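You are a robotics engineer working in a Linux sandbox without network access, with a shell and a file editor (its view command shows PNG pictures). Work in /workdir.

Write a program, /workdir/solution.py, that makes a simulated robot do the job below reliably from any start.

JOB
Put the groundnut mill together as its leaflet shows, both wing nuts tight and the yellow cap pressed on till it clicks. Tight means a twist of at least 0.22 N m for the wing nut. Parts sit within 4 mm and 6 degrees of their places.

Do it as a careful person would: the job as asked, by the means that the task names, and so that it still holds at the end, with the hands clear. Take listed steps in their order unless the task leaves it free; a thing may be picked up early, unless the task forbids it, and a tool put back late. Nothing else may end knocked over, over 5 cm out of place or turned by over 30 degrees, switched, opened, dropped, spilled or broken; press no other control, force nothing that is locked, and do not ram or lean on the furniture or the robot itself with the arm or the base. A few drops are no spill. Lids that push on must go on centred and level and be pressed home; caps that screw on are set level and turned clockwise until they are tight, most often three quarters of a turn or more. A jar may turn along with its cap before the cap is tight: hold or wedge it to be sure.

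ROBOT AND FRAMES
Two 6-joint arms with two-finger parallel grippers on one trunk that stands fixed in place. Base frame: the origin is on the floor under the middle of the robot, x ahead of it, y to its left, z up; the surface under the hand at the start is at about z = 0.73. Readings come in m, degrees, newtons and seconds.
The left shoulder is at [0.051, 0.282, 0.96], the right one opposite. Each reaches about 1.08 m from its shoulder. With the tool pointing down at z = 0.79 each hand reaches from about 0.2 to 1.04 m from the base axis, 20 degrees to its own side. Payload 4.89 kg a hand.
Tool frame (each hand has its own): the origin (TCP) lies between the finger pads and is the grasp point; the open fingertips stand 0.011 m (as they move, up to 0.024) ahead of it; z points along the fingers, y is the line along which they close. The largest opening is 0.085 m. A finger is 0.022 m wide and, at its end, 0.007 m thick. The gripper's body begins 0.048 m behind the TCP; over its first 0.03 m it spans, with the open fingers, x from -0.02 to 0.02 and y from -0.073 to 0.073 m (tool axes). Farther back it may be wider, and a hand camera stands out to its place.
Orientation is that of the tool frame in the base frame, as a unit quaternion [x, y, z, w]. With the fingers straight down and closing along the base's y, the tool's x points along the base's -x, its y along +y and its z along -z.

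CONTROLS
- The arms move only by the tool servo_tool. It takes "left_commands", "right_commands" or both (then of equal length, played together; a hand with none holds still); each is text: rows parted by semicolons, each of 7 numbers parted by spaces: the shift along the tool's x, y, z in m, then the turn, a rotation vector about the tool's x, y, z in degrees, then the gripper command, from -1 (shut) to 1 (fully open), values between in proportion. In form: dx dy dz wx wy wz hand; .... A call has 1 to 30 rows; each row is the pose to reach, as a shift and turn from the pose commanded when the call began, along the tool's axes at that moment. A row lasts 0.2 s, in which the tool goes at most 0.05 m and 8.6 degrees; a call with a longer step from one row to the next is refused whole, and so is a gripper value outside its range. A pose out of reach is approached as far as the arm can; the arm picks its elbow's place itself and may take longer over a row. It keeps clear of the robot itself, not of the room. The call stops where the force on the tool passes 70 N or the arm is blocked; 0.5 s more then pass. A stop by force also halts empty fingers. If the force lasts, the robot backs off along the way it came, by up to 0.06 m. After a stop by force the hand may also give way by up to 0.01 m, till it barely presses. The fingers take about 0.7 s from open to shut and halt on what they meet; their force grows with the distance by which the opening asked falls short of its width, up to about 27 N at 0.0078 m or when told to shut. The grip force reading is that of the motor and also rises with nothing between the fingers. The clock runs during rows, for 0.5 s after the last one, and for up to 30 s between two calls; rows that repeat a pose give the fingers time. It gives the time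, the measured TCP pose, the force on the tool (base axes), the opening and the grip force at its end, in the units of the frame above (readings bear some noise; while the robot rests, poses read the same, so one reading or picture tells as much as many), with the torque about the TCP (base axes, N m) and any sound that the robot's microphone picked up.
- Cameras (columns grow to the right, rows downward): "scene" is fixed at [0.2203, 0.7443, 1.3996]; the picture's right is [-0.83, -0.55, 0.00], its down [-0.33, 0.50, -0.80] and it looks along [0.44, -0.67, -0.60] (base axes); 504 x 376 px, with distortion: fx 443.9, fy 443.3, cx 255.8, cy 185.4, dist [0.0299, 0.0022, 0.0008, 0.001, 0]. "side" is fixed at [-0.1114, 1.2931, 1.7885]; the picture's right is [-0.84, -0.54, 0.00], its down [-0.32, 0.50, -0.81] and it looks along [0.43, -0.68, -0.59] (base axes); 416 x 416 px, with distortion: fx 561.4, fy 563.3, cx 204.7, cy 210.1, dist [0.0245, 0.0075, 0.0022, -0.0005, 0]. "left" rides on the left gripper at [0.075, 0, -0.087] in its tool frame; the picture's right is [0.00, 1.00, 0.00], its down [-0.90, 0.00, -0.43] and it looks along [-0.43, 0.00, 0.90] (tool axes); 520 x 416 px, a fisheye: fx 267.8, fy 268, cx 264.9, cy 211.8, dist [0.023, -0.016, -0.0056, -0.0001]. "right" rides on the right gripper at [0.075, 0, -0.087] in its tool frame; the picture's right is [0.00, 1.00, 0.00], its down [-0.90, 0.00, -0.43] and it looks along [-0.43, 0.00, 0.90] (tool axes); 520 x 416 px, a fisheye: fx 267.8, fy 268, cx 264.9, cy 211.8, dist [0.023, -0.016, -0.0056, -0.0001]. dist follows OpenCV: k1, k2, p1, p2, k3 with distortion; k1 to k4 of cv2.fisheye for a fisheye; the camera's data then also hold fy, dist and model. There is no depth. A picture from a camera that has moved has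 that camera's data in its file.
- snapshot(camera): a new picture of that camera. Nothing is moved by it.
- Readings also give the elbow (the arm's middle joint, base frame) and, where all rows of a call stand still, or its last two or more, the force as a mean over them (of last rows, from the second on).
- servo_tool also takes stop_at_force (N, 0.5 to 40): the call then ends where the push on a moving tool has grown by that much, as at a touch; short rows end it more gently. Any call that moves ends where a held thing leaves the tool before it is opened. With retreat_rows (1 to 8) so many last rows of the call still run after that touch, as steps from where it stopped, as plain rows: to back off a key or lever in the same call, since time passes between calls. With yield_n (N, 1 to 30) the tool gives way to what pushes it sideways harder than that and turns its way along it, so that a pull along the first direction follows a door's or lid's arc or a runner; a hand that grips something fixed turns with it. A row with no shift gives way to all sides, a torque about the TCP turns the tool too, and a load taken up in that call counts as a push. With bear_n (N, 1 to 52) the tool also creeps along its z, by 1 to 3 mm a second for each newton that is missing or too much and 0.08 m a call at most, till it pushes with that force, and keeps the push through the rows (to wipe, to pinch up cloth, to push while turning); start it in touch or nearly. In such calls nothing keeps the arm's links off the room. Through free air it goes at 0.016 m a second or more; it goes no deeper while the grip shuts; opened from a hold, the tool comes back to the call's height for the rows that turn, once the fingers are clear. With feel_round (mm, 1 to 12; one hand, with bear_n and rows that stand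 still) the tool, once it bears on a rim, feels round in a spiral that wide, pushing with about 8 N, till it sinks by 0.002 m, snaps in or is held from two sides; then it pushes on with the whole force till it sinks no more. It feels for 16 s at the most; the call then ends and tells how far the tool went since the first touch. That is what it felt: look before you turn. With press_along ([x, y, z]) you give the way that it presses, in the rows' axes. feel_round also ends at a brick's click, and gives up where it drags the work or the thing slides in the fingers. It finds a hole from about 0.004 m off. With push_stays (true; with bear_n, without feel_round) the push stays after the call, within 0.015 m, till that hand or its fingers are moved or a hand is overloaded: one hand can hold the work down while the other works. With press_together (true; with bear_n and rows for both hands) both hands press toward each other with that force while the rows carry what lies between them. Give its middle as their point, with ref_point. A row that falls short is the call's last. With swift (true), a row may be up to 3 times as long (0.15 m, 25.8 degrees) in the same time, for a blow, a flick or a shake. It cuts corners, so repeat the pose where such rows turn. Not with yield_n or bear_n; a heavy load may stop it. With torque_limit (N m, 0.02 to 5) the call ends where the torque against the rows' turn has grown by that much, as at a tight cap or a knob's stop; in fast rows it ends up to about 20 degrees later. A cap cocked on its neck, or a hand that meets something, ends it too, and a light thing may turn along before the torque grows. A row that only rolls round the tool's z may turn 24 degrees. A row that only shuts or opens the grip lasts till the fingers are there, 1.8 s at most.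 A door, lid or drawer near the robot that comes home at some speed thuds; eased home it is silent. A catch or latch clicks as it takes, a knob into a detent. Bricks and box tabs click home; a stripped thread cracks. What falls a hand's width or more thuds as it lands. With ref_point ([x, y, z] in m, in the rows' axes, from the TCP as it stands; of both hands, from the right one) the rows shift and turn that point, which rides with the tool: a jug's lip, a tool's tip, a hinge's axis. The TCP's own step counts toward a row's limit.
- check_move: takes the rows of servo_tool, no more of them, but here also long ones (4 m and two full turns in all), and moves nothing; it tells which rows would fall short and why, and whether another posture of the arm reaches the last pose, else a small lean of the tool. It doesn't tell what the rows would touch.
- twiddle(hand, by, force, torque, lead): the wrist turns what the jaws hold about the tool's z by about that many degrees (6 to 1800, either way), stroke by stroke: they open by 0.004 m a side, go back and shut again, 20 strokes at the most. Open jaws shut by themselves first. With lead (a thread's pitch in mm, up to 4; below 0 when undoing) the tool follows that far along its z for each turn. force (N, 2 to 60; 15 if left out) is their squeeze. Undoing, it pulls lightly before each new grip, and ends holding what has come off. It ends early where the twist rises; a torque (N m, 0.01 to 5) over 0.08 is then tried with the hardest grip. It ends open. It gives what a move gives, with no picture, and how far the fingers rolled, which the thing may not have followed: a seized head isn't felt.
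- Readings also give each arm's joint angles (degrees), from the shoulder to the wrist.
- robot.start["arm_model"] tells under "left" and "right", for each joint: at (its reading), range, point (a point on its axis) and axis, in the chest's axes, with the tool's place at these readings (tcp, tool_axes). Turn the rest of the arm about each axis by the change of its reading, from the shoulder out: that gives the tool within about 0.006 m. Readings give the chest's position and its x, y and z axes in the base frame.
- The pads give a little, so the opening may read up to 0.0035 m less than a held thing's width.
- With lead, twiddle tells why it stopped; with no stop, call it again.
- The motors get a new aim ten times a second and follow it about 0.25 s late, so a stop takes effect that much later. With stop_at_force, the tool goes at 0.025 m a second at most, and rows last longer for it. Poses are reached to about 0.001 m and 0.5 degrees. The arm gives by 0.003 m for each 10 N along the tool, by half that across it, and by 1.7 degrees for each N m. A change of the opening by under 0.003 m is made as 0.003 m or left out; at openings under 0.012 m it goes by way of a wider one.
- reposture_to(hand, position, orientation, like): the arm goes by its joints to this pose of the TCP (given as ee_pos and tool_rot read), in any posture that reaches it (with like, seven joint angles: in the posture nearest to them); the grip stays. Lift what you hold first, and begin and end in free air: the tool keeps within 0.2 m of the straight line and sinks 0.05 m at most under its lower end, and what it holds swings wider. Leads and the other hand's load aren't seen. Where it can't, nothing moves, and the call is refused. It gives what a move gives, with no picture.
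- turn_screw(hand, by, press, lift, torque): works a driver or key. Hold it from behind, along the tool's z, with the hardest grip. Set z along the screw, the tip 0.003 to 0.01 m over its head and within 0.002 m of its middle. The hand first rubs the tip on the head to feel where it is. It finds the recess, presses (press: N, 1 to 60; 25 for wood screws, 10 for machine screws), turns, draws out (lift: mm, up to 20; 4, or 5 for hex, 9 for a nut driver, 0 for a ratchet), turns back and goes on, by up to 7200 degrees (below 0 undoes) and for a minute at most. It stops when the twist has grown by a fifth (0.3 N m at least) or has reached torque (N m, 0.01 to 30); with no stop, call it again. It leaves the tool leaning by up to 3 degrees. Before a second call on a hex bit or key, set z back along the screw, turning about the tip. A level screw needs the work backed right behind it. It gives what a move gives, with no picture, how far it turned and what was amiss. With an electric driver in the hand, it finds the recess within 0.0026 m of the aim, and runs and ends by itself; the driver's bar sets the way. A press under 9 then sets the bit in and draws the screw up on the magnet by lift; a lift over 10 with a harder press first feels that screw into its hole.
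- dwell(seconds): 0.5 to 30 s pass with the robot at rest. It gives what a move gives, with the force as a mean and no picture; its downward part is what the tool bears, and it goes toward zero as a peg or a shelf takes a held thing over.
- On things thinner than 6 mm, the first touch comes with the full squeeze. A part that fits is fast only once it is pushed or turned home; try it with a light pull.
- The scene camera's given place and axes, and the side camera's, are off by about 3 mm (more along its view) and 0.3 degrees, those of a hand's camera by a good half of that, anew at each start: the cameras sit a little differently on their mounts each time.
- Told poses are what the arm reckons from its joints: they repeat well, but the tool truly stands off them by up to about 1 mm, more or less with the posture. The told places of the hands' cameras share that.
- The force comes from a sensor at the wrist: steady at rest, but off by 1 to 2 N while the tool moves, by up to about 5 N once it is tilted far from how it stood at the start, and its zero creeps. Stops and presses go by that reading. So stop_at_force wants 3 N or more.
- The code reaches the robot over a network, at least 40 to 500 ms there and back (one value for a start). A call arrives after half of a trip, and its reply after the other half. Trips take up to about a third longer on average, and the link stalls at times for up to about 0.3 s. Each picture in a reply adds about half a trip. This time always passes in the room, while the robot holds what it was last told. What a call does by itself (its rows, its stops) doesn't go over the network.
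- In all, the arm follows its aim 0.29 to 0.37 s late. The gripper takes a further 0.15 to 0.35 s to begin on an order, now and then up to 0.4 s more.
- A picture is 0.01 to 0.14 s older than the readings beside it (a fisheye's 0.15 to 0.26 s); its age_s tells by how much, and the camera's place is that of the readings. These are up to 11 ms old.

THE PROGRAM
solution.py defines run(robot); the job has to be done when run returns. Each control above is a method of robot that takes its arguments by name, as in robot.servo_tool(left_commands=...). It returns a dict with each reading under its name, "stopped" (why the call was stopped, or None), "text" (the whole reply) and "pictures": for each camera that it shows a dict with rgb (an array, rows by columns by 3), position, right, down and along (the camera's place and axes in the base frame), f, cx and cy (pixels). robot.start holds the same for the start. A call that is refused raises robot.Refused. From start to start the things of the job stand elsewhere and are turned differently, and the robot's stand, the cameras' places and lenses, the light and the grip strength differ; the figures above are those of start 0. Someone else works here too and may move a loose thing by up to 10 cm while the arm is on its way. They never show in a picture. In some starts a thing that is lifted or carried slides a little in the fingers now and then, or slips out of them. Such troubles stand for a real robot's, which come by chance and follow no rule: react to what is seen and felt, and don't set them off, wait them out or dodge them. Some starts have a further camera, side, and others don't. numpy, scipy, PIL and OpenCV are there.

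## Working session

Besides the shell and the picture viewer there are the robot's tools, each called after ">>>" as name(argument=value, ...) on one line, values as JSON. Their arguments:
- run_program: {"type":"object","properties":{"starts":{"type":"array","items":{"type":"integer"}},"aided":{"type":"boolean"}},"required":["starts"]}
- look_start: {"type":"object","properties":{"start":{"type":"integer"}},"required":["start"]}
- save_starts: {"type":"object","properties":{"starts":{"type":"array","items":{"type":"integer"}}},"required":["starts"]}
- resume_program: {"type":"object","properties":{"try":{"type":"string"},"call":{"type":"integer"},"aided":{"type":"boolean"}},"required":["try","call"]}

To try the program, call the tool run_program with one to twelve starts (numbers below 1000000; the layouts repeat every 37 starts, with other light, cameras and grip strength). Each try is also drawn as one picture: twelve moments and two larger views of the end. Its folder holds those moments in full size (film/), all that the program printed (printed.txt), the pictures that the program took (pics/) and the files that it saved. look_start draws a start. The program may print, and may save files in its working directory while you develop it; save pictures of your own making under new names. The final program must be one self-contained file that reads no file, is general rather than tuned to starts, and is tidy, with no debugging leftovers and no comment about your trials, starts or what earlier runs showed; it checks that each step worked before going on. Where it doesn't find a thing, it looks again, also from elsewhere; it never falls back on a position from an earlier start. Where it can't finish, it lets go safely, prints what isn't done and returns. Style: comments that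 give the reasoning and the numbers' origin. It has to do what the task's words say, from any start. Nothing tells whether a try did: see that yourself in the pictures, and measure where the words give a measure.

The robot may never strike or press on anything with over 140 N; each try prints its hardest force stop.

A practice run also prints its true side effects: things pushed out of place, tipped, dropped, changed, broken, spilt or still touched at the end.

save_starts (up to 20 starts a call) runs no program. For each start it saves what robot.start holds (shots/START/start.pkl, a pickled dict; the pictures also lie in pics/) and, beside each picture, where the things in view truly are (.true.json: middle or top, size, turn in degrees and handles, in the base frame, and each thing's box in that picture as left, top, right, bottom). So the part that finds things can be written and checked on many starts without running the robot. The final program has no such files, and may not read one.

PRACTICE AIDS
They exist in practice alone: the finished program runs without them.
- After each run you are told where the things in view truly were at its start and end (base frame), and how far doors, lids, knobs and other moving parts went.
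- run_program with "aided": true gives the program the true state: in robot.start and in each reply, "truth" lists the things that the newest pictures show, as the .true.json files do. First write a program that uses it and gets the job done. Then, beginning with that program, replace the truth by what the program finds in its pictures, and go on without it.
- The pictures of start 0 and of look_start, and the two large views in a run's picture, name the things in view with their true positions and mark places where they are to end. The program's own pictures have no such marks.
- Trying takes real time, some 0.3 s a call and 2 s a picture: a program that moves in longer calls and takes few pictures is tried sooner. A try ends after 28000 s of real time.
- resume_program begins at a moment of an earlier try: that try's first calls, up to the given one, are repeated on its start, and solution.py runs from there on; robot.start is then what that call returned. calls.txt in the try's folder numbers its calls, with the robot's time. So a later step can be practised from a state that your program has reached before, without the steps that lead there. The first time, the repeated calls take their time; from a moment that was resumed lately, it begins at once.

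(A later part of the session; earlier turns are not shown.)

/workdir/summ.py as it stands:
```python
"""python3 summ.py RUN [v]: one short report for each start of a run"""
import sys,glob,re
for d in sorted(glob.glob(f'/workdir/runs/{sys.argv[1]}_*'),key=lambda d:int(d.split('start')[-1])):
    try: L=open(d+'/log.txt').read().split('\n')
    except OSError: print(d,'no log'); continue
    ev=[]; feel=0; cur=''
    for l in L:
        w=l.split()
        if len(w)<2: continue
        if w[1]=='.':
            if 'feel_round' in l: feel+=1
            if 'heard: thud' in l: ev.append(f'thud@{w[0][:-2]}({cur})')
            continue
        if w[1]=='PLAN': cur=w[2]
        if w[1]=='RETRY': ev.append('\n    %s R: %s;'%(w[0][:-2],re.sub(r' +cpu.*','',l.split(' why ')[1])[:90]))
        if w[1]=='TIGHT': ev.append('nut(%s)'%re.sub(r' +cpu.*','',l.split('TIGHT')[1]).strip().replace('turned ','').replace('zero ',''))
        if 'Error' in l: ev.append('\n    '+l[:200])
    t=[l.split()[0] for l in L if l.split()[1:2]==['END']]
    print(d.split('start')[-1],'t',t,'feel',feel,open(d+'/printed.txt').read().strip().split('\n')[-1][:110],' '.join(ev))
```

>>> run_program(starts=[488,467,487,458,460,470,473,477], aided=true)

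```text
start 488: the program ran to its end; ended at 1554 s after 657 calls; force stops 0; side effects: none; picture: runs/061_start488/film.png
truly, at the start (base frame, m): mill base middle [0.865, 0.075, 0.823], turned -90.0 degrees; paste pan middle [0.896, 0.291, 0.747], turned 37.0 degrees; spindle bush middle [0.962, 0.157, 0.748], turned -124.0 degrees; mill spindle middle [0.914, -0.145, 0.843], turned -89.0 degrees; grinding burr middle [0.643, 0.217, 0.737], turned 135.0 degrees; feed worm middle [0.729, 0.218, 0.75], turned -123.0 degrees; post spacer middle [0.705, 0.118, 0.762], turned 113.0 degrees; post spacer middle [0.968, 0.013, 0.762], turned 144.0 degrees; post spacer middle [0.924, -0.038, 0.762], turned 9.0 degrees; post spacer middle [0.726, 0.069, 0.774], turned -127.0 degrees; grinding plate middle [0.749, 0.072, 0.736], turned -89.0 degrees; mill hopper middle [0.749, 0.325, 0.76], turned 84.0 degrees; mill bridge middle [0.647, 0.066, 0.736], turned -98.0 degrees; mill crank middle [0.687, -0.093, 0.759], turned -99.0 degrees; wing nut middle [0.997, 0.089, 0.739], turned -8.0 degrees; wing nut middle [0.813, -0.124, 0.739], turned 141.0 degrees
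truly, at the end (base frame, m): mill base middle [0.865, 0.075, 0.823], turned -90.0 degrees; paste pan middle [0.865, 0.074, 0.761], turned 22.0 degrees; spindle bush middle [0.865, 0.075, 0.767], turned -123.0 degrees; mill spindle middle [0.865, 0.074, 0.852], turned -90.0 degrees; grinding burr middle [0.865, 0.075, 0.799], turned 155.0 degrees; feed worm middle [0.865, 0.074, 0.826], turned -148.0 degrees; post spacer middle [0.865, 0.143, 0.776], turned 114.0 degrees; post spacer middle [0.865, 0.143, 0.853], turned 136.0 degrees; post spacer middle [0.865, 0.007, 0.853], turned 9.0 degrees; post spacer middle [0.865, 0.007, 0.776], turned -123.0 degrees; grinding plate middle [0.865, 0.075, 0.814], turned -90.0 degrees; mill hopper middle [0.865, 0.075, 0.841], turned 68.0 degrees; mill bridge middle [0.865, 0.075, 0.891], turned -90.0 degrees; mill crank middle [0.865, 0.031, 0.952], turned -89.0 degrees; wing nut middle [0.865, 0.007, 0.906], turned -29.0 degrees; wing nut middle [0.865, 0.143, 0.906], turned 136.0 degrees
The mill is together.

start 467: the program ran to its end; ended at 1384 s after 612 calls; force stops 0; side effects: none; picture: runs/061_start467/film.png
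truly, at the start (base frame, m): mill base middle [0.807, 0.18, 0.823], turned -90.0 degrees; paste pan middle [0.906, 0.414, 0.747], turned -13.0 degrees; spindle bush middle [0.904, 0.309, 0.748], turned 74.0 degrees; mill spindle middle [0.838, -0.031, 0.843], turned -94.0 degrees; grinding burr middle [0.58, 0.381, 0.737], turned -123.0 degrees; feed worm middle [0.722, 0.534, 0.75], turned 96.0 degrees; post spacer middle [0.625, 0.287, 0.762], turned 50.0 degrees; post spacer middle [0.957, -0.108, 0.762], turned -134.0 degrees; post spacer middle [0.661, 0.032, 0.762], turned 168.0 degrees; post spacer middle [0.941, 0.154, 0.762], turned 53.0 degrees; grinding plate middle [0.667, 0.235, 0.736], turned -92.0 degrees; mill hopper middle [0.735, 0.414, 0.76], turned -33.0 degrees; mill bridge middle [0.6, 0.175, 0.736], turned -90.0 degrees; mill crank middle [0.684, -0.056, 0.759], turned 171.0 degrees; wing nut middle [0.915, 0.235, 0.739], turned -31.0 degrees; wing nut middle [0.856, 0.065, 0.739], turned -171.0 degrees
truly, at the end (base frame, m): mill base middle [0.807, 0.18, 0.823], turned -90.0 degrees; paste pan middle [0.807, 0.18, 0.761], turned -25.0 degrees; spindle bush middle [0.807, 0.18, 0.767], turned 61.0 degrees; mill spindle middle [0.807, 0.18, 0.852], turned -91.0 degrees; grinding burr middle [0.806, 0.179, 0.799], turned -150.0 degrees; feed worm middle [0.806, 0.18, 0.826], turned 89.0 degrees; post spacer middle [0.806, 0.112, 0.776], turned 48.0 degrees; post spacer middle [0.807, 0.248, 0.853], turned -112.0 degrees; post spacer middle [0.806, 0.112, 0.853], turned -178.0 degrees; post spacer middle [0.807, 0.247, 0.776], turned 45.0 degrees; grinding plate middle [0.807, 0.18, 0.814], turned -90.0 degrees; mill hopper middle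 [0.807, 0.181, 0.841], turned -49.0 degrees; mill bridge middle [0.807, 0.18, 0.891], turned -90.0 degrees; mill crank middle [0.806, 0.136, 0.952], turned -91.0 degrees; wing nut middle [0.807, 0.248, 0.906], turned -66.0 degrees; wing nut middle [0.806, 0.112, 0.906], turned 166.0 degrees
The mill is together.

start 487: the program ran to its end; ended at 1366 s after 588 calls; force stops 0; side effects: none; picture: runs/061_start487/film.png
truly, at the start (base frame, m): mill base middle [0.855, 0.003, 0.823], turned -95.0 degrees; paste pan middle [0.875, 0.27, 0.747], turned 75.0 degrees; spindle bush middle [0.623, 0.298, 0.748], turned -92.0 degrees; mill spindle middle [0.85, -0.18, 0.843], turned -90.0 degrees; grinding burr middle [0.628, 0.197, 0.737], turned 2.0 degrees; feed worm middle [0.567, 0.302, 0.75], turned 148.0 degrees; post spacer middle [0.581, 0.125, 0.762], turned -58.0 degrees; post spacer middle [0.658, -0.005, 0.774], turned -150.0 degrees; post spacer middle [0.936, -0.23, 0.762], turned 169.0 degrees; post spacer middle [0.762, -0.09, 0.762], turned -132.0 degrees; grinding plate middle [0.681, -0.023, 0.736], turned -83.0 degrees; mill hopper middle [0.735, 0.267, 0.76], turned 83.0 degrees; mill bridge middle [0.6, 0.025, 0.736], turned -90.0 degrees; mill crank middle [0.653, -0.198, 0.759], turned -179.0 degrees; wing nut middle [0.962, 0.133, 0.739], turned 7.0 degrees; wing nut middle [0.599, -0.116, 0.739], turned 59.0 degrees
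truly, at the end (base frame, m): mill base middle [0.855, 0.003, 0.823], turned -95.0 degrees; paste pan middle [0.856, 0.003, 0.761], turned 55.0 degrees; spindle bush middle [0.855, 0.003, 0.767], turned -113.0 degrees; mill spindle middle [0.855, 0.003, 0.852], turned -96.0 degrees; grinding burr middle [0.855, 0.003, 0.799], turned -36.0 degrees; feed worm middle [0.855, 0.003, 0.826], turned 141.0 degrees; post spacer middle [0.861, 0.071, 0.776], turned -69.0 degrees; post spacer middle [0.849, -0.064, 0.776], turned -154.0 degrees; post spacer middle [0.861, 0.071, 0.853], turned -168.0 degrees; post spacer middle [0.849, -0.064, 0.853], turned -136.0 degrees; grinding plate middle [0.855, 0.003, 0.814], turned -95.0 degrees; mill hopper middle [0.855, 0.003, 0.841], turned 63.0 degrees; mill bridge middle [0.856, 0.004, 0.891], turned -95.0 degrees; mill crank middle [0.851, -0.04, 0.952], turned -96.0 degrees; wing nut middle [0.861, 0.071, 0.906], turned -34.0 degrees; wing nut middle [0.849, -0.065, 0.906], turned 27.0 degrees
The mill is together.

start 458: the program ran to its end; ended at 1486 s after 641 calls; force stops 0; side effects: none; picture: runs/061_start458/film.png
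truly, at the start (base frame, m): mill base middle [0.835, 0.013, 0.823], turned -86.0 degrees; paste pan middle [0.899, 0.213, 0.747], turned -110.0 degrees; spindle bush middle [0.555, 0.15, 0.748], turned 102.0 degrees; mill spindle middle [0.862, -0.184, 0.843], turned -100.0 degrees; grinding burr middle [0.589, 0.231, 0.737], turned -137.0 degrees; feed worm middle [0.773, 0.304, 0.75], turned -131.0 degrees; post spacer middle [0.601, 0.068, 0.774], turned 176.0 degrees; post spacer middle [0.804, 0.135, 0.762], turned 16.0 degrees; post spacer middle [0.68, 0.065, 0.774], turned 130.0 degrees; post spacer middle [0.614, -0.245, 0.762], turned 103.0 degrees; grinding plate middle [0.685, 0.025, 0.736], turned -90.0 degrees; mill hopper middle [0.696, 0.216, 0.76], turned -92.0 degrees; mill bridge middle [0.605, 0.023, 0.736], turned -93.0 degrees; mill crank middle [0.703, -0.118, 0.759], turned -4.0 degrees; wing nut middle [0.957, 0.084, 0.739], turned 113.0 degrees; wing nut middle [0.595, -0.145, 0.739], turned -180.0 degrees
truly, at the end (base frame, m): mill base middle [0.835, 0.014, 0.823], turned -86.0 degrees; paste pan middle [0.835, 0.014, 0.761], turned -121.0 degrees; spindle bush middle [0.835, 0.014, 0.767], turned 77.0 degrees; mill spindle middle [0.835, 0.013, 0.852], turned -85.0 degrees; grinding burr middle [0.835, 0.013, 0.798], turned -144.0 degrees; feed worm middle [0.836, 0.013, 0.826], turned -145.0 degrees; post spacer middle [0.84, -0.054, 0.776], turned 171.0 degrees; post spacer middle [0.831, 0.081, 0.853], turned 6.0 degrees; post spacer middle [0.831, 0.081, 0.776], turned 143.0 degrees; post spacer middle [0.84, -0.054, 0.853], turned 108.0 degrees; grinding plate middle [0.836, 0.014, 0.814], turned -86.0 degrees; mill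 hopper middle [0.835, 0.013, 0.841], turned -104.0 degrees; mill bridge middle [0.836, 0.013, 0.891], turned -86.0 degrees; mill crank middle [0.832, 0.056, 0.952], turned 95.0 degrees; wing nut middle [0.83, 0.081, 0.906], turned 78.0 degrees; wing nut middle [0.84, -0.054, 0.906], turned 153.0 degrees
The mill is together.

start 460: the program ran to its end; ended at 1565 s after 629 calls; force stops 0; side effects: none; picture: runs/061_start460/film.png
truly, at the start (base frame, m): mill base middle [0.848, 0.042, 0.823], turned -82.0 degrees; paste pan middle [0.911, 0.308, 0.747], turned 0.0 degrees; spindle bush middle [0.926, 0.212, 0.748], turned 11.0 degrees; mill spindle middle [0.843, -0.146, 0.843], turned -93.0 degrees; grinding burr middle [0.589, 0.258, 0.737], turned -121.0 degrees; feed worm middle [0.782, 0.208, 0.75], turned 99.0 degrees; post spacer middle [0.549, 0.051, 0.762], turned -87.0 degrees; post spacer middle [0.849, 0.187, 0.762], turned -93.0 degrees; post spacer middle [0.819, -0.248, 0.739], turned 28.0 degrees; post spacer middle [0.719, 0.066, 0.774], turned -98.0 degrees; grinding plate middle [0.699, 0.076, 0.736], turned -98.0 degrees; mill hopper middle [0.745, 0.325, 0.76], turned 149.0 degrees; mill bridge middle [0.603, 0.054, 0.736], turned -93.0 degrees; mill crank middle [0.599, -0.16, 0.759], turned 63.0 degrees; wing nut middle [0.71, 0.203, 0.739], turned 24.0 degrees; wing nut middle [0.692, -0.081, 0.739], turned 42.0 degrees
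truly, at the end (base frame, m): mill base middle [0.848, 0.042, 0.823], turned -82.0 degrees; paste pan middle [0.848, 0.041, 0.761], turned -22.0 degrees; spindle bush middle [0.848, 0.042, 0.767], turned 4.0 degrees; mill spindle middle [0.848, 0.043, 0.852], turned -82.0 degrees; grinding burr middle [0.848, 0.042, 0.799], turned -142.0 degrees; feed worm middle [0.848, 0.042, 0.826], turned 98.0 degrees; post spacer middle [0.839, 0.109, 0.776], turned -79.0 degrees; post spacer middle [0.857, -0.025, 0.853], turned -100.0 degrees; post spacer middle [0.838, 0.11, 0.853], turned -44.0 degrees; post spacer middle [0.857, -0.025, 0.776], turned -112.0 degrees; grinding plate middle [0.848, 0.042, 0.814], turned -82.0 degrees; mill hopper middle [0.848, 0.041, 0.841], turned 124.0 degrees; mill bridge middle [0.848, 0.043, 0.891], turned -82.0 degrees; mill crank middle [0.842, 0.086, 0.952], turned 98.0 degrees; wing nut middle [0.839, 0.109, 0.906], turned -6.0 degrees; wing nut middle [0.857, -0.025, 0.906], turned -22.0 degrees
The mill is together.

start 470: the program ran to its end; ended at 1472 s after 605 calls; force stops 0; side effects: none; picture: runs/061_start470/film.png
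truly, at the start (base frame, m): mill base middle [0.847, 0.09, 0.823], turned -87.0 degrees; paste pan middle [0.909, 0.277, 0.747], turned 32.0 degrees; spindle bush middle [0.955, 0.116, 0.748], turned 52.0 degrees; mill spindle middle [0.864, -0.081, 0.843], turned -87.0 degrees; grinding burr middle [0.631, 0.341, 0.737], turned 23.0 degrees; feed worm middle [0.575, 0.477, 0.75], turned 151.0 degrees; post spacer middle [0.73, 0.211, 0.762], turned 127.0 degrees; post spacer middle [0.644, 0.069, 0.762], turned 115.0 degrees; post spacer middle [0.716, -0.164, 0.762], turned -65.0 degrees; post spacer middle [0.766, -0.105, 0.762], turned -158.0 degrees; grinding plate middle [0.698, 0.161, 0.736], turned -79.0 degrees; mill hopper middle [0.746, 0.311, 0.76], turned -90.0 degrees; mill bridge middle [0.583, 0.147, 0.736], turned 94.0 degrees; mill crank middle [0.593, -0.175, 0.759], turned 142.0 degrees; wing nut middle [0.687, -0.006, 0.739], turned 148.0 degrees; wing nut middle [0.996, -0.116, 0.739], turned 163.0 degrees
truly, at the end (base frame, m): mill base middle [0.847, 0.09, 0.823], turned -88.0 degrees; paste pan middle [0.847, 0.09, 0.761], turned 20.0 degrees; spindle bush middle [0.847, 0.09, 0.767], turned 54.0 degrees; mill spindle middle [0.847, 0.09, 0.852], turned -88.0 degrees; grinding burr middle [0.847, 0.089, 0.799], turned -31.0 degrees; feed worm middle [0.847, 0.089, 0.826], turned 89.0 degrees; post spacer middle [0.85, 0.021, 0.776], turned 130.0 degrees; post spacer middle [0.85, 0.022, 0.853], turned 119.0 degrees; post spacer middle [0.844, 0.158, 0.853], turned -48.0 degrees; post spacer middle [0.844, 0.158, 0.776], turned -124.0 degrees; grinding plate middle [0.847, 0.09, 0.814], turned -88.0 degrees; mill hopper middle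 [0.847, 0.089, 0.841], turned -103.0 degrees; mill bridge middle [0.847, 0.089, 0.891], turned 92.0 degrees; mill crank middle [0.845, 0.133, 0.952], turned 92.0 degrees; wing nut middle [0.85, 0.022, 0.906], turned 122.0 degrees; wing nut middle [0.844, 0.158, 0.906], turned 167.0 degrees
The mill is together.

start 473: the program ran to its end; ended at 1642 s after 663 calls; force stops 0; side effects: none; picture: runs/061_start473/film.png
truly, at the start (base frame, m): mill base middle [0.84, 0.019, 0.823], turned 72.0 degrees; paste pan middle [0.883, 0.261, 0.747], turned 47.0 degrees; spindle bush middle [0.665, 0.135, 0.748], turned -83.0 degrees; mill spindle middle [0.85, -0.18, 0.843], turned -90.0 degrees; grinding burr middle [0.579, 0.278, 0.737], turned -81.0 degrees; feed worm middle [0.615, 0.176, 0.75], turned -2.0 degrees; post spacer middle [0.928, -0.12, 0.762], turned 149.0 degrees; post spacer middle [0.927, -0.254, 0.762], turned 17.0 degrees; post spacer middle [0.603, -0.062, 0.762], turned 152.0 degrees; post spacer middle [0.748, -0.12, 0.762], turned 16.0 degrees; grinding plate middle [0.689, 0.01, 0.736], turned -86.0 degrees; mill hopper middle [0.724, 0.249, 0.76], turned 126.0 degrees; mill bridge middle [0.568, -0.077, 0.736], turned -86.0 degrees; mill crank middle [0.656, -0.171, 0.759], turned 104.0 degrees; wing nut middle [0.954, -0.044, 0.739], turned 116.0 degrees; wing nut middle [0.583, -0.204, 0.739], turned -115.0 degrees
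truly, at the end (base frame, m): mill base middle [0.84, 0.02, 0.823], turned 72.0 degrees; paste pan middle [0.841, 0.02, 0.761], turned 29.0 degrees; spindle bush middle [0.841, 0.02, 0.767], turned -101.0 degrees; mill spindle middle [0.841, 0.02, 0.852], turned -109.0 degrees; grinding burr middle [0.841, 0.02, 0.799], turned -110.0 degrees; feed worm middle [0.841, 0.02, 0.826], turned 11.0 degrees; post spacer middle [0.861, 0.084, 0.776], turned 147.0 degrees; post spacer middle [0.862, 0.084, 0.853], turned 50.0 degrees; post spacer middle [0.82, -0.045, 0.776], turned 168.0 degrees; post spacer middle [0.819, -0.045, 0.853], turned 16.0 degrees; grinding plate middle [0.841, 0.02, 0.814], turned -108.0 degrees; mill hopper middle [0.841, 0.02, 0.841], turned 107.0 degrees; mill bridge middle [0.841, 0.02, 0.891], turned -108.0 degrees; mill crank middle [0.855, 0.06, 0.952], turned 71.0 degrees; wing nut middle [0.861, 0.084, 0.906], turned 104.0 degrees; wing nut middle [0.819, -0.045, 0.906], turned -136.0 degrees
Trying again: the burr is not where it was.
The mill is together.

start 477: the program ran to its end; ended at 1492 s after 659 calls; force stops 0; side effects: none; picture: runs/061_start477/film.png
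truly, at the start (base frame, m): mill base middle [0.878, 0.117, 0.823], turned -90.0 degrees; paste pan middle [0.907, 0.328, 0.747], turned -20.0 degrees; spindle bush middle [0.854, -0.006, 0.748], turned -8.0 degrees; mill spindle middle [0.846, -0.136, 0.843], turned -91.0 degrees; grinding burr middle [0.61, 0.265, 0.737], turned 107.0 degrees; feed worm middle [0.692, 0.189, 0.75], turned 59.0 degrees; post spacer middle [0.68, -0.038, 0.762], turned -116.0 degrees; post spacer middle [0.963, -0.121, 0.762], turned -36.0 degrees; post spacer middle [0.622, 0.019, 0.762], turned 39.0 degrees; post spacer middle [0.614, -0.199, 0.762], turned 133.0 degrees; grinding plate middle [0.717, 0.038, 0.736], turned -86.0 degrees; mill hopper middle [0.767, 0.298, 0.76], turned -90.0 degrees; mill bridge middle [0.596, 0.107, 0.736], turned -67.0 degrees; mill crank middle [0.697, -0.142, 0.759], turned -66.0 degrees; wing nut middle [0.605, -0.131, 0.739], turned -135.0 degrees; wing nut middle [0.942, -0.042, 0.739], turned 5.0 degrees
truly, at the end (base frame, m): mill base middle [0.878, 0.117, 0.823], turned -90.0 degrees; paste pan middle [0.878, 0.117, 0.761], turned -35.0 degrees; spindle bush middle [0.879, 0.117, 0.767], turned 7.0 degrees; mill spindle middle [0.878, 0.117, 0.852], turned -90.0 degrees; grinding burr middle [0.878, 0.117, 0.799], turned 89.0 degrees; feed worm middle [0.878, 0.117, 0.826], turned 29.0 degrees; post spacer middle [0.878, 0.185, 0.776], turned -100.0 degrees; post spacer middle [0.879, 0.185, 0.853], turned -21.0 degrees; post spacer middle [0.878, 0.049, 0.776], turned 61.0 degrees; post spacer middle [0.878, 0.05, 0.853], turned 162.0 degrees; grinding plate middle [0.879, 0.118, 0.814], turned -90.0 degrees; mill hopper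 middle [0.879, 0.118, 0.841], turned -105.0 degrees; mill bridge middle [0.878, 0.117, 0.891], turned -91.0 degrees; mill crank middle [0.878, 0.074, 0.952], turned -90.0 degrees; wing nut middle [0.878, 0.049, 0.906], turned -176.0 degrees; wing nut middle [0.878, 0.185, 0.906], turned 29.0 degrees
Trying again: the bridge slipped out of the fingers.
The mill is together.
```

```bash
cd /workdir; cp -r src src_061; grep -l "leant on" runs/061*/log.txt; python3 summ.py 061 | cut -c1-250; grep -h -E "TIGHT|PRESSED" runs/061*/log.txt | cut -c1-110
```

```text
458 t ['1485.8'] feel 2 The mill is together. nut(2166.0262 -0.3902) nut(2165.6143 -0.3513)
460 t ['1564.5'] feel 4 The mill is together. nut(2167.8718 -0.3909) nut(2158.5316 -0.3895)
467 t ['1384.3'] feel 1 The mill is together. nut(2164.4358 -0.3514) nut(2165.6122 -0.4193)
470 t ['1472.3'] feel 1 The mill is together. nut(2163.9875 -0.4487) nut(2171.1303 -0.3496)
473 t ['1641.6'] feel 0 The mill is together. 
    328 R: the burr is not where it was; nut(2166.9774 -0.3403) nut(2171.7849 -0.3603)
477 t ['1492.3'] feel 4 The mill is together. 
    750 R: the bridge slipped out of the fingers; nut(2166.4417 -0.3766) nut(2159.1592 -0.3413)
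487 t ['1366.1'] feel 0 The mill is together. nut(2167.323 -0.4087) nut(2165.9212 -0.3489)
488 t ['1554.1'] feel 1 The mill is together. nut(2177.3439 -0.3919) nut(2164.3852 -0.3503)
1113.7 TIGHT  turned 2166.0262 zero -0.3902  cpu 67
1356.0 TIGHT  turned 2165.6143 zero -0.3513  cpu 71
1467.3 PRESSED  clicked True top 0.232  cpu 76
1148.2 TIGHT  turned 2167.8718 zero -0.3909  cpu 62
1416.1 TIGHT  turned 2158.5316 zero -0.3895  cpu 66
1544.9 PRESSED  clicked True top 0.2315  cpu 71
 996.5 TIGHT  turned 2164.4358 zero -0.3514  cpu 58
1252.3 TIGHT  turned 2165.6122 zero -0.4193  cpu 62
1366.7 PRESSED  clicked True top 0.2315  cpu 67
1051.2 TIGHT  turned 2163.9875 zero -0.4487  cpu 59
1331.3 TIGHT  turned 2171.1303 zero -0.3496  cpu 64
1453.3 PRESSED  clicked True top 0.2314  cpu 69
1190.5 TIGHT  turned 2166.9774 zero -0.3403  cpu 69
1495.4 TIGHT  turned 2171.7849 zero -0.3603  cpu 74
1621.5 PRESSED  clicked True top 0.2313  cpu 79
1128.8 TIGHT  turned 2166.4417 zero -0.3766  cpu 64
1360.5 TIGHT  turned 2159.1592 zero -0.3413  cpu 67
1475.2 PRESSED  clicked True top 0.2313  cpu 72
 977.6 TIGHT  turned 2167.323 zero -0.4087  cpu 59
1230.5 TIGHT  turned 2165.9212 zero -0.3489  cpu 63
1347.3 PRESSED  clicked True top 0.2327  cpu 68
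1090.5 TIGHT  turned 2177.3439 zero -0.3919  cpu 66
1386.1 TIGHT  turned 2164.3852 zero -0.3503  cpu 71
1502.2 PRESSED  clicked True top 0.2323  cpu 76
```

View /workdir/runs/061_start477/film.png

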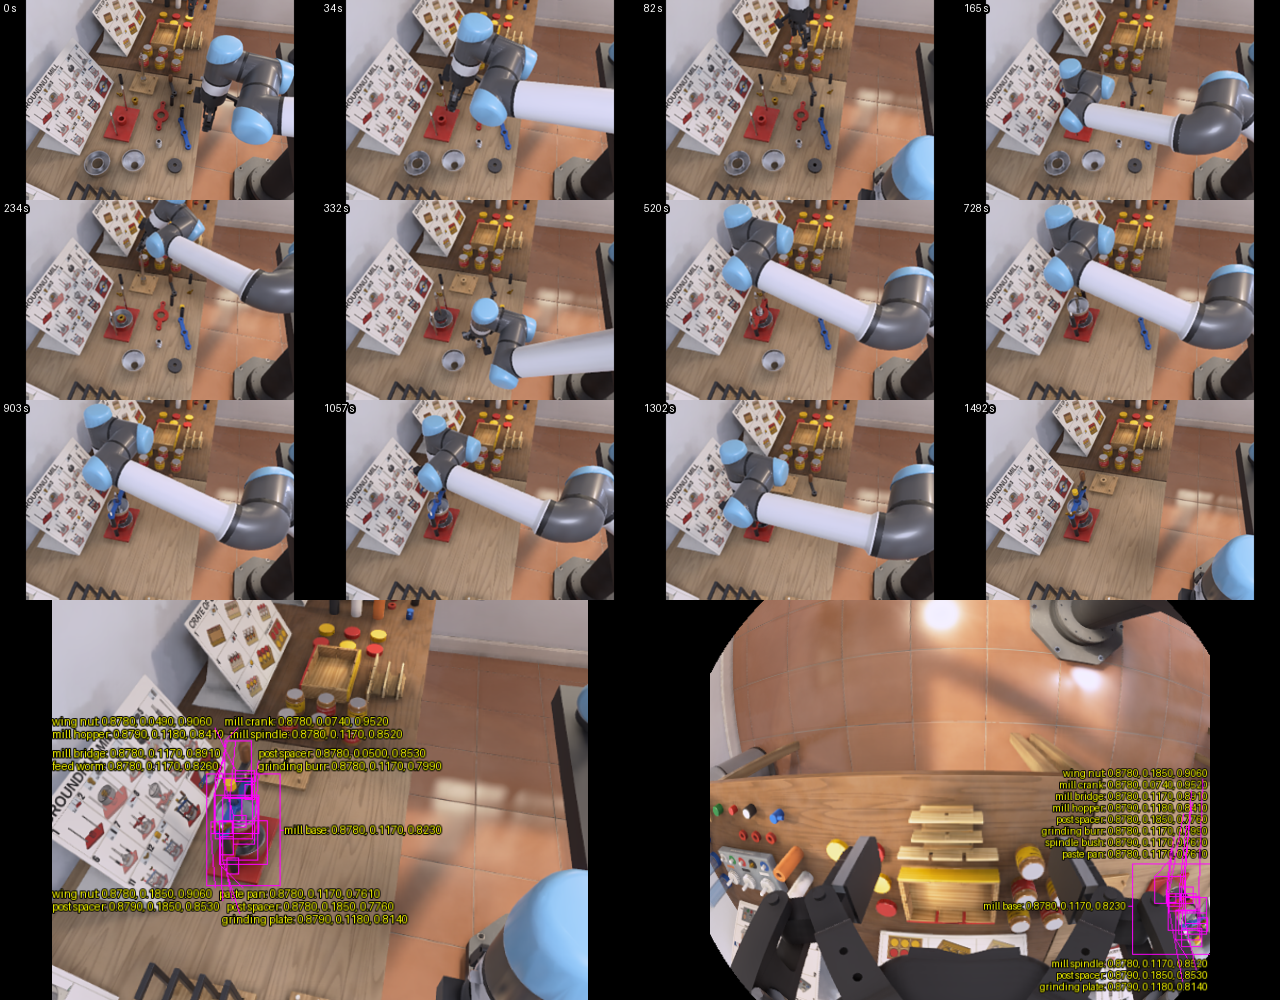

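>>> run_program(starts=[468,469,471,472,474,475,476,478], aided=true)

```text
start 468: the program ran to its end; ended at 1575 s after 607 calls; force stops 0; side effects: none; picture: runs/062_start468/film.png
truly, at the start (base frame, m): mill base middle [0.742, 0.065, 0.823], turned -86.0 degrees; paste pan middle [0.804, 0.248, 0.747], turned -150.0 degrees; spindle bush middle [0.477, 0.378, 0.748], turned 99.0 degrees; mill spindle middle [0.744, -0.123, 0.843], turned -90.0 degrees; grinding burr middle [0.519, 0.285, 0.737], turned -60.0 degrees; feed worm middle [0.624, 0.226, 0.75], turned -139.0 degrees; post spacer middle [0.668, 0.224, 0.762], turned 172.0 degrees; post spacer middle [0.71, -0.065, 0.774], turned 82.0 degrees; post spacer middle [0.627, 0.017, 0.774], turned 98.0 degrees; post spacer middle [0.596, -0.192, 0.762], turned 39.0 degrees; grinding plate middle [0.619, 0.085, 0.736], turned -87.0 degrees; mill hopper middle [0.652, 0.337, 0.76], turned -90.0 degrees; mill bridge middle [0.535, 0.056, 0.736], turned -99.0 degrees; mill crank middle [0.524, -0.118, 0.759], turned -60.0 degrees; wing nut middle [0.859, 0.053, 0.739], turned -76.0 degrees; wing nut middle [0.906, -0.159, 0.739], turned 149.0 degrees
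truly, at the end (base frame, m): mill base middle [0.742, 0.065, 0.823], turned -86.0 degrees; paste pan middle [0.742, 0.064, 0.761], turned -161.0 degrees; spindle bush middle [0.742, 0.065, 0.767], turned 74.0 degrees; mill spindle middle [0.742, 0.065, 0.852], turned -86.0 degrees; grinding burr middle [0.742, 0.065, 0.799], turned -86.0 degrees; feed worm middle [0.742, 0.065, 0.826], turned -145.0 degrees; post spacer middle [0.737, 0.133, 0.853], turned 160.0 degrees; post spacer middle [0.747, -0.003, 0.853], turned 94.0 degrees; post spacer middle [0.747, -0.003, 0.776], turned 120.0 degrees; post spacer middle [0.738, 0.132, 0.776], turned 63.0 degrees; grinding plate middle [0.742, 0.064, 0.814], turned -86.0 degrees; mill hopper middle [0.742, 0.065, 0.841], turned -116.0 degrees; mill bridge middle [0.742, 0.065, 0.891], turned -86.0 degrees; mill crank middle [0.745, 0.022, 0.952], turned -86.0 degrees; wing nut middle [0.747, -0.003, 0.906], turned -113.0 degrees; wing nut middle [0.737, 0.132, 0.906], turned 140.0 degrees
The mill is together.

start 469: the program ran to its end; ended at 1459 s after 625 calls; force stops 0; side effects: none; picture: runs/062_start469/film.png
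truly, at the start (base frame, m): mill base middle [0.817, 0.064, 0.823], turned -87.0 degrees; paste pan middle [0.879, 0.336, 0.747], turned -82.0 degrees; spindle bush middle [0.714, 0.204, 0.748], turned -77.0 degrees; mill spindle middle [0.838, -0.122, 0.843], turned -75.0 degrees; grinding burr middle [0.89, 0.214, 0.737], turned -164.0 degrees; feed worm middle [0.662, 0.206, 0.75], turned 94.0 degrees; post spacer middle [0.654, -0.034, 0.762], turned -110.0 degrees; post spacer middle [0.973, -0.077, 0.762], turned -78.0 degrees; post spacer middle [0.727, 0.144, 0.739], turned 128.0 degrees; post spacer middle [0.972, 0.061, 0.762], turned 165.0 degrees; grinding plate middle [0.682, 0.079, 0.736], turned -84.0 degrees; mill hopper middle [0.653, 0.306, 0.76], turned 146.0 degrees; mill bridge middle [0.597, 0.085, 0.736], turned -86.0 degrees; mill crank middle [0.712, -0.108, 0.759], turned -91.0 degrees; wing nut middle [0.921, 0.104, 0.739], turned 56.0 degrees; wing nut middle [0.582, -0.06, 0.739], turned -176.0 degrees
truly, at the end (base frame, m): mill base middle [0.816, 0.064, 0.823], turned -87.0 degrees; paste pan middle [0.816, 0.064, 0.761], turned -95.0 degrees; spindle bush middle [0.816, 0.064, 0.767], turned -79.0 degrees; mill spindle middle [0.816, 0.064, 0.852], turned -27.0 degrees; grinding burr middle [0.816, 0.063, 0.799], turned -145.0 degrees; feed worm middle [0.816, 0.064, 0.826], turned 91.0 degrees; post spacer middle [0.813, 0.132, 0.776], turned -90.0 degrees; post spacer middle [0.813, 0.132, 0.853], turned -46.0 degrees; post spacer middle [0.819, -0.004, 0.776], turned -43.0 degrees; post spacer middle [0.819, -0.004, 0.853], turned 160.0 degrees; grinding plate middle [0.816, 0.064, 0.814], turned -87.0 degrees; mill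 hopper middle [0.816, 0.064, 0.841], turned 132.0 degrees; mill bridge middle [0.817, 0.064, 0.891], turned -87.0 degrees; mill crank middle [0.818, 0.02, 0.952], turned -87.0 degrees; wing nut middle [0.813, 0.132, 0.906], turned 30.0 degrees; wing nut middle [0.819, -0.004, 0.906], turned 169.0 degrees
The mill is together.

start 471: the program ran to its end; ended at 1620 s after 585 calls; force stops 0; side effects: none; picture: runs/062_start471/film.png
truly, at the start (base frame, m): mill base middle [0.769, 0.192, 0.823], turned -87.0 degrees; paste pan middle [0.784, 0.354, 0.747], turned 89.0 degrees; spindle bush middle [0.496, 0.358, 0.748], turned 52.0 degrees; mill spindle middle [0.741, -0.016, 0.843], turned -65.0 degrees; grinding burr middle [0.555, 0.445, 0.737], turned 161.0 degrees; feed worm middle [0.672, 0.293, 0.75], turned -145.0 degrees; post spacer middle [0.829, -0.035, 0.762], turned 4.0 degrees; post spacer middle [0.904, 0.0, 0.762], turned -99.0 degrees; post spacer middle [0.791, 0.013, 0.774], turned -116.0 degrees; post spacer middle [0.862, 0.204, 0.762], turned 77.0 degrees; grinding plate middle [0.646, 0.173, 0.736], turned -96.0 degrees; mill hopper middle [0.666, 0.445, 0.76], turned -86.0 degrees; mill bridge middle [0.554, 0.084, 0.736], turned -92.0 degrees; mill crank middle [0.61, 0.014, 0.759], turned -99.0 degrees; wing nut middle [0.544, -0.103, 0.739], turned 3.0 degrees; wing nut middle [0.541, -0.04, 0.739], turned 93.0 degrees
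truly, at the end (base frame, m): mill base middle [0.769, 0.192, 0.823], turned -87.0 degrees; paste pan middle [0.769, 0.192, 0.761], turned 77.0 degrees; spindle bush middle [0.769, 0.192, 0.767], turned 42.0 degrees; mill spindle middle [0.769, 0.191, 0.852], turned -27.0 degrees; grinding burr middle [0.77, 0.192, 0.799], turned 153.0 degrees; feed worm middle [0.769, 0.192, 0.826], turned -146.0 degrees; post spacer middle [0.773, 0.124, 0.853], turned 7.0 degrees; post spacer middle [0.765, 0.26, 0.853], turned -96.0 degrees; post spacer middle [0.773, 0.124, 0.776], turned -100.0 degrees; post spacer middle [0.766, 0.26, 0.776], turned 96.0 degrees; grinding plate middle [0.769, 0.192, 0.814], turned -87.0 degrees; mill hopper middle [0.769, 0.192, 0.841], turned -115.0 degrees; mill bridge middle [0.77, 0.192, 0.891], turned -87.0 degrees; mill crank middle [0.771, 0.148, 0.952], turned -87.0 degrees; wing nut middle [0.765, 0.26, 0.906], turned -2.0 degrees; wing nut middle [0.773, 0.124, 0.906], turned 81.0 degrees
The mill is together.

start 472: the program ran to its end; ended at 1552 s after 587 calls; force stops 0; side effects: none; picture: runs/062_start472/film.png
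truly, at the start (base frame, m): mill base middle [0.745, 0.154, 0.823], turned -153.0 degrees; paste pan middle [0.783, 0.335, 0.747], turned 1.0 degrees; spindle bush middle [0.566, 0.266, 0.748], turned -125.0 degrees; mill spindle middle [0.743, -0.03, 0.843], turned -79.0 degrees; grinding burr middle [0.521, 0.356, 0.737], turned -22.0 degrees; feed worm middle [0.453, 0.027, 0.75], turned -135.0 degrees; post spacer middle [0.844, -0.035, 0.762], turned -172.0 degrees; post spacer middle [0.587, 0.095, 0.774], turned 153.0 degrees; post spacer middle [0.479, -0.143, 0.762], turned -50.0 degrees; post spacer middle [0.488, -0.09, 0.762], turned -124.0 degrees; grinding plate middle [0.585, 0.125, 0.736], turned -90.0 degrees; mill hopper middle [0.659, 0.38, 0.76], turned 109.0 degrees; mill bridge middle [0.509, 0.141, 0.736], turned -91.0 degrees; mill crank middle [0.534, -0.102, 0.759], turned -85.0 degrees; wing nut middle [0.613, -0.092, 0.739], turned 146.0 degrees; wing nut middle [0.446, -0.035, 0.739], turned -79.0 degrees
truly, at the end (base frame, m): mill base middle [0.745, 0.154, 0.823], turned -153.0 degrees; paste pan middle [0.745, 0.154, 0.761], turned -17.0 degrees; spindle bush middle [0.745, 0.155, 0.767], turned -143.0 degrees; mill spindle middle [0.745, 0.155, 0.852], turned -34.0 degrees; grinding burr middle [0.745, 0.155, 0.799], turned -35.0 degrees; feed worm middle [0.745, 0.155, 0.826], turned -96.0 degrees; post spacer middle [0.805, 0.186, 0.853], turned -161.0 degrees; post spacer middle [0.685, 0.123, 0.776], turned 148.0 degrees; post spacer middle [0.685, 0.123, 0.853], turned -23.0 degrees; post spacer middle [0.805, 0.186, 0.776], turned -82.0 degrees; grinding plate middle [0.745, 0.155, 0.814], turned -153.0 degrees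; mill hopper middle [0.745, 0.154, 0.841], turned 91.0 degrees; mill bridge middle [0.745, 0.154, 0.891], turned -153.0 degrees; mill crank middle [0.784, 0.174, 0.952], turned 26.0 degrees; wing nut middle [0.684, 0.123, 0.906], turned 134.0 degrees; wing nut middle [0.805, 0.185, 0.906], turned -83.0 degrees
The mill is together.

start 474: the program ran to its end; ended at 1921 s after 766 calls; force stops 0; side effects: none; picture: runs/062_start474/film.png
truly, at the start (base frame, m): mill base middle [0.733, 0.231, 0.823], turned -90.0 degrees; paste pan middle [0.806, 0.472, 0.747], turned -97.0 degrees; spindle bush middle [0.836, 0.218, 0.748], turned 125.0 degrees; mill spindle middle [0.748, 0.015, 0.843], turned -93.0 degrees; grinding burr middle [0.521, 0.451, 0.737], turned -173.0 degrees; feed worm middle [0.719, 0.523, 0.75], turned 10.0 degrees; post spacer middle [0.837, 0.319, 0.762], turned -126.0 degrees; post spacer middle [0.696, 0.363, 0.762], turned 132.0 degrees; post spacer middle [0.819, -0.007, 0.762], turned 36.0 degrees; post spacer middle [0.87, 0.02, 0.762], turned 138.0 degrees; grinding plate middle [0.591, 0.212, 0.736], turned 98.0 degrees; mill hopper middle [0.631, 0.476, 0.76], turned -102.0 degrees; mill bridge middle [0.498, 0.238, 0.736], turned -101.0 degrees; mill crank middle [0.785, 0.112, 0.759], turned -3.0 degrees; wing nut middle [0.569, 0.333, 0.739], turned -5.0 degrees; wing nut middle [0.49, 0.043, 0.739], turned 29.0 degrees
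truly, at the end (base frame, m): mill base middle [0.734, 0.23, 0.823], turned -91.0 degrees; paste pan middle [0.733, 0.23, 0.761], turned -113.0 degrees; spindle bush middle [0.734, 0.23, 0.767], turned 121.0 degrees; mill spindle middle [0.734, 0.23, 0.852], turned -92.0 degrees; grinding burr middle [0.733, 0.23, 0.799], turned 148.0 degrees; feed worm middle [0.734, 0.23, 0.826], turned 29.0 degrees; post spacer middle [0.734, 0.298, 0.853], turned -126.0 degrees; post spacer middle [0.733, 0.163, 0.776], turned 117.0 degrees; post spacer middle [0.733, 0.163, 0.853], turned 50.0 degrees; post spacer middle [0.735, 0.298, 0.776], turned 147.0 degrees; grinding plate middle [0.734, 0.23, 0.814], turned 89.0 degrees; mill hopper middle [0.734, 0.23, 0.841], turned -134.0 degrees; mill bridge middle [0.733, 0.23, 0.891], turned -91.0 degrees; mill crank middle [0.732, 0.186, 0.952], turned -92.0 degrees; wing nut middle [0.734, 0.298, 0.906], turned -50.0 degrees; wing nut middle [0.733, 0.162, 0.906], turned 19.0 degrees
Trying again: the bush is not where it was.
Trying again: the crank slipped out of the fingers.
The mill is together.

start 475: the program ran to its end; ended at 1307 s after 572 calls; force stops 0; side effects: none; picture: runs/062_start475/film.png
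truly, at the start (base frame, m): mill base middle [0.75, 0.153, 0.823], turned -88.0 degrees; paste pan middle [0.843, 0.357, 0.747], turned 24.0 degrees; spindle bush middle [0.945, 0.379, 0.748], turned -104.0 degrees; mill spindle middle [0.753, -0.02, 0.843], turned -88.0 degrees; grinding burr middle [0.518, 0.467, 0.737], turned -64.0 degrees; feed worm middle [0.532, 0.399, 0.75], turned 173.0 degrees; post spacer middle [0.903, 0.245, 0.762], turned -60.0 degrees; post spacer middle [0.656, -0.115, 0.762], turned -51.0 degrees; post spacer middle [0.6, 0.251, 0.762], turned -64.0 degrees; post spacer middle [0.851, 0.059, 0.762], turned 103.0 degrees; grinding plate middle [0.633, 0.203, 0.736], turned -88.0 degrees; mill hopper middle [0.646, 0.365, 0.76], turned -138.0 degrees; mill bridge middle [0.524, 0.18, 0.736], turned -85.0 degrees; mill crank middle [0.591, -0.046, 0.759], turned -88.0 degrees; wing nut middle [0.607, 0.08, 0.739], turned -103.0 degrees; wing nut middle [0.541, -0.008, 0.739], turned -117.0 degrees
truly, at the end (base frame, m): mill base middle [0.75, 0.153, 0.823], turned -89.0 degrees; paste pan middle [0.749, 0.152, 0.761], turned 11.0 degrees; spindle bush middle [0.75, 0.153, 0.767], turned -116.0 degrees; mill spindle middle [0.749, 0.153, 0.852], turned -89.0 degrees; grinding burr middle [0.75, 0.153, 0.799], turned -89.0 degrees; feed worm middle [0.75, 0.153, 0.826], turned 151.0 degrees; post spacer middle [0.748, 0.222, 0.853], turned -59.0 degrees; post spacer middle [0.748, 0.221, 0.776], turned -35.0 degrees; post spacer middle [0.751, 0.085, 0.776], turned -81.0 degrees; post spacer middle [0.751, 0.085, 0.853], turned 106.0 degrees; grinding plate middle [0.75, 0.153, 0.814], turned -89.0 degrees; mill hopper middle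 [0.749, 0.153, 0.841], turned -153.0 degrees; mill bridge middle [0.75, 0.153, 0.891], turned -89.0 degrees; mill crank middle [0.75, 0.109, 0.952], turned -89.0 degrees; wing nut middle [0.748, 0.221, 0.906], turned -118.0 degrees; wing nut middle [0.751, 0.085, 0.906], turned -133.0 degrees
The mill is together.

start 476: the program ran to its end; ended at 1473 s after 660 calls; force stops 0; side effects: none; picture: runs/062_start476/film.png
truly, at the start (base frame, m): mill base middle [0.713, 0.064, 0.823], turned -92.0 degrees; paste pan middle [0.789, 0.257, 0.747], turned -30.0 degrees; spindle bush middle [0.481, 0.367, 0.748], turned -62.0 degrees; mill spindle middle [0.805, -0.122, 0.843], turned -87.0 degrees; grinding burr middle [0.506, 0.233, 0.737], turned -127.0 degrees; feed worm middle [0.825, 0.129, 0.75], turned -114.0 degrees; post spacer middle [0.833, -0.218, 0.762], turned -103.0 degrees; post spacer middle [0.663, -0.201, 0.762], turned -83.0 degrees; post spacer middle [0.501, -0.131, 0.762], turned -50.0 degrees; post spacer middle [0.484, -0.192, 0.762], turned -114.0 degrees; grinding plate middle [0.556, 0.092, 0.736], turned -85.0 degrees; mill hopper middle [0.614, 0.336, 0.76], turned -95.0 degrees; mill bridge middle [0.475, 0.055, 0.736], turned 92.0 degrees; mill crank middle [0.55, -0.11, 0.759], turned -94.0 degrees; wing nut middle [0.479, -0.073, 0.739], turned 31.0 degrees; wing nut middle [0.812, 0.049, 0.739], turned 38.0 degrees
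truly, at the end (base frame, m): mill base middle [0.713, 0.064, 0.823], turned -93.0 degrees; paste pan middle [0.713, 0.064, 0.761], turned -46.0 degrees; spindle bush middle [0.713, 0.064, 0.767], turned -95.0 degrees; mill spindle middle [0.713, 0.064, 0.852], turned -91.0 degrees; grinding burr middle [0.712, 0.065, 0.799], turned -148.0 degrees; feed worm middle [0.712, 0.064, 0.826], turned -150.0 degrees; post spacer middle [0.716, 0.132, 0.853], turned -77.0 degrees; post spacer middle [0.71, -0.004, 0.776], turned -52.0 degrees; post spacer middle [0.716, 0.133, 0.776], turned -15.0 degrees; post spacer middle [0.71, -0.004, 0.853], turned -100.0 degrees; grinding plate middle [0.713, 0.064, 0.814], turned -92.0 degrees; mill hopper middle [0.713, 0.064, 0.841], turned -112.0 degrees; mill bridge middle [0.713, 0.065, 0.891], turned 87.0 degrees; mill crank middle [0.712, 0.021, 0.952], turned -91.0 degrees; wing nut middle [0.71, -0.004, 0.906], turned -5.0 degrees; wing nut middle [0.716, 0.132, 0.906], turned 54.0 degrees
Trying again: the spacer slipped out of the fingers.
The mill is together.

start 478: the program ran to its end; ended at 1562 s after 596 calls; force stops 0; side effects: none; picture: runs/062_start478/film.png
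truly, at the start (base frame, m): mill base middle [0.86, 0.148, 0.823], turned -6.0 degrees; paste pan middle [0.87, 0.365, 0.747], turned -91.0 degrees; spindle bush middle [0.571, 0.482, 0.748], turned 158.0 degrees; mill spindle middle [0.834, -0.003, 0.843], turned -90.0 degrees; grinding burr middle [0.59, 0.331, 0.737], turned 73.0 degrees; feed worm middle [0.767, 0.457, 0.75], turned -12.0 degrees; post spacer middle [0.715, 0.089, 0.762], turned 149.0 degrees; post spacer middle [0.866, 0.263, 0.762], turned -42.0 degrees; post spacer middle [0.961, 0.052, 0.762], turned -111.0 degrees; post spacer middle [0.725, -0.041, 0.762], turned -51.0 degrees; grinding plate middle [0.697, 0.175, 0.736], turned -88.0 degrees; mill hopper middle [0.703, 0.367, 0.76], turned 163.0 degrees; mill bridge middle [0.589, 0.197, 0.736], turned -103.0 degrees; mill crank middle [0.641, -0.056, 0.759], turned 167.0 degrees; wing nut middle [0.656, 0.039, 0.739], turned 106.0 degrees; wing nut middle [1.02, -0.085, 0.739], turned 57.0 degrees
truly, at the end (base frame, m): mill base middle [0.86, 0.148, 0.823], turned -6.0 degrees; paste pan middle [0.86, 0.148, 0.761], turned -112.0 degrees; spindle bush middle [0.86, 0.149, 0.767], turned 122.0 degrees; mill spindle middle [0.86, 0.149, 0.852], turned -125.0 degrees; grinding burr middle [0.86, 0.149, 0.799], turned 58.0 degrees; feed worm middle [0.86, 0.149, 0.826], turned -5.0 degrees; post spacer middle [0.928, 0.141, 0.776], turned 167.0 degrees; post spacer middle [0.792, 0.156, 0.853], turned -77.0 degrees; post spacer middle [0.928, 0.141, 0.853], turned -141.0 degrees; post spacer middle [0.793, 0.156, 0.776], turned -55.0 degrees; grinding plate middle [0.86, 0.149, 0.814], turned -6.0 degrees; mill hopper middle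 [0.86, 0.149, 0.841], turned 140.0 degrees; mill bridge middle [0.86, 0.149, 0.891], turned 174.0 degrees; mill crank middle [0.816, 0.153, 0.952], turned 175.0 degrees; wing nut middle [0.928, 0.141, 0.906], turned 102.0 degrees; wing nut middle [0.793, 0.155, 0.906], turned 54.0 degrees
The mill is together.
```

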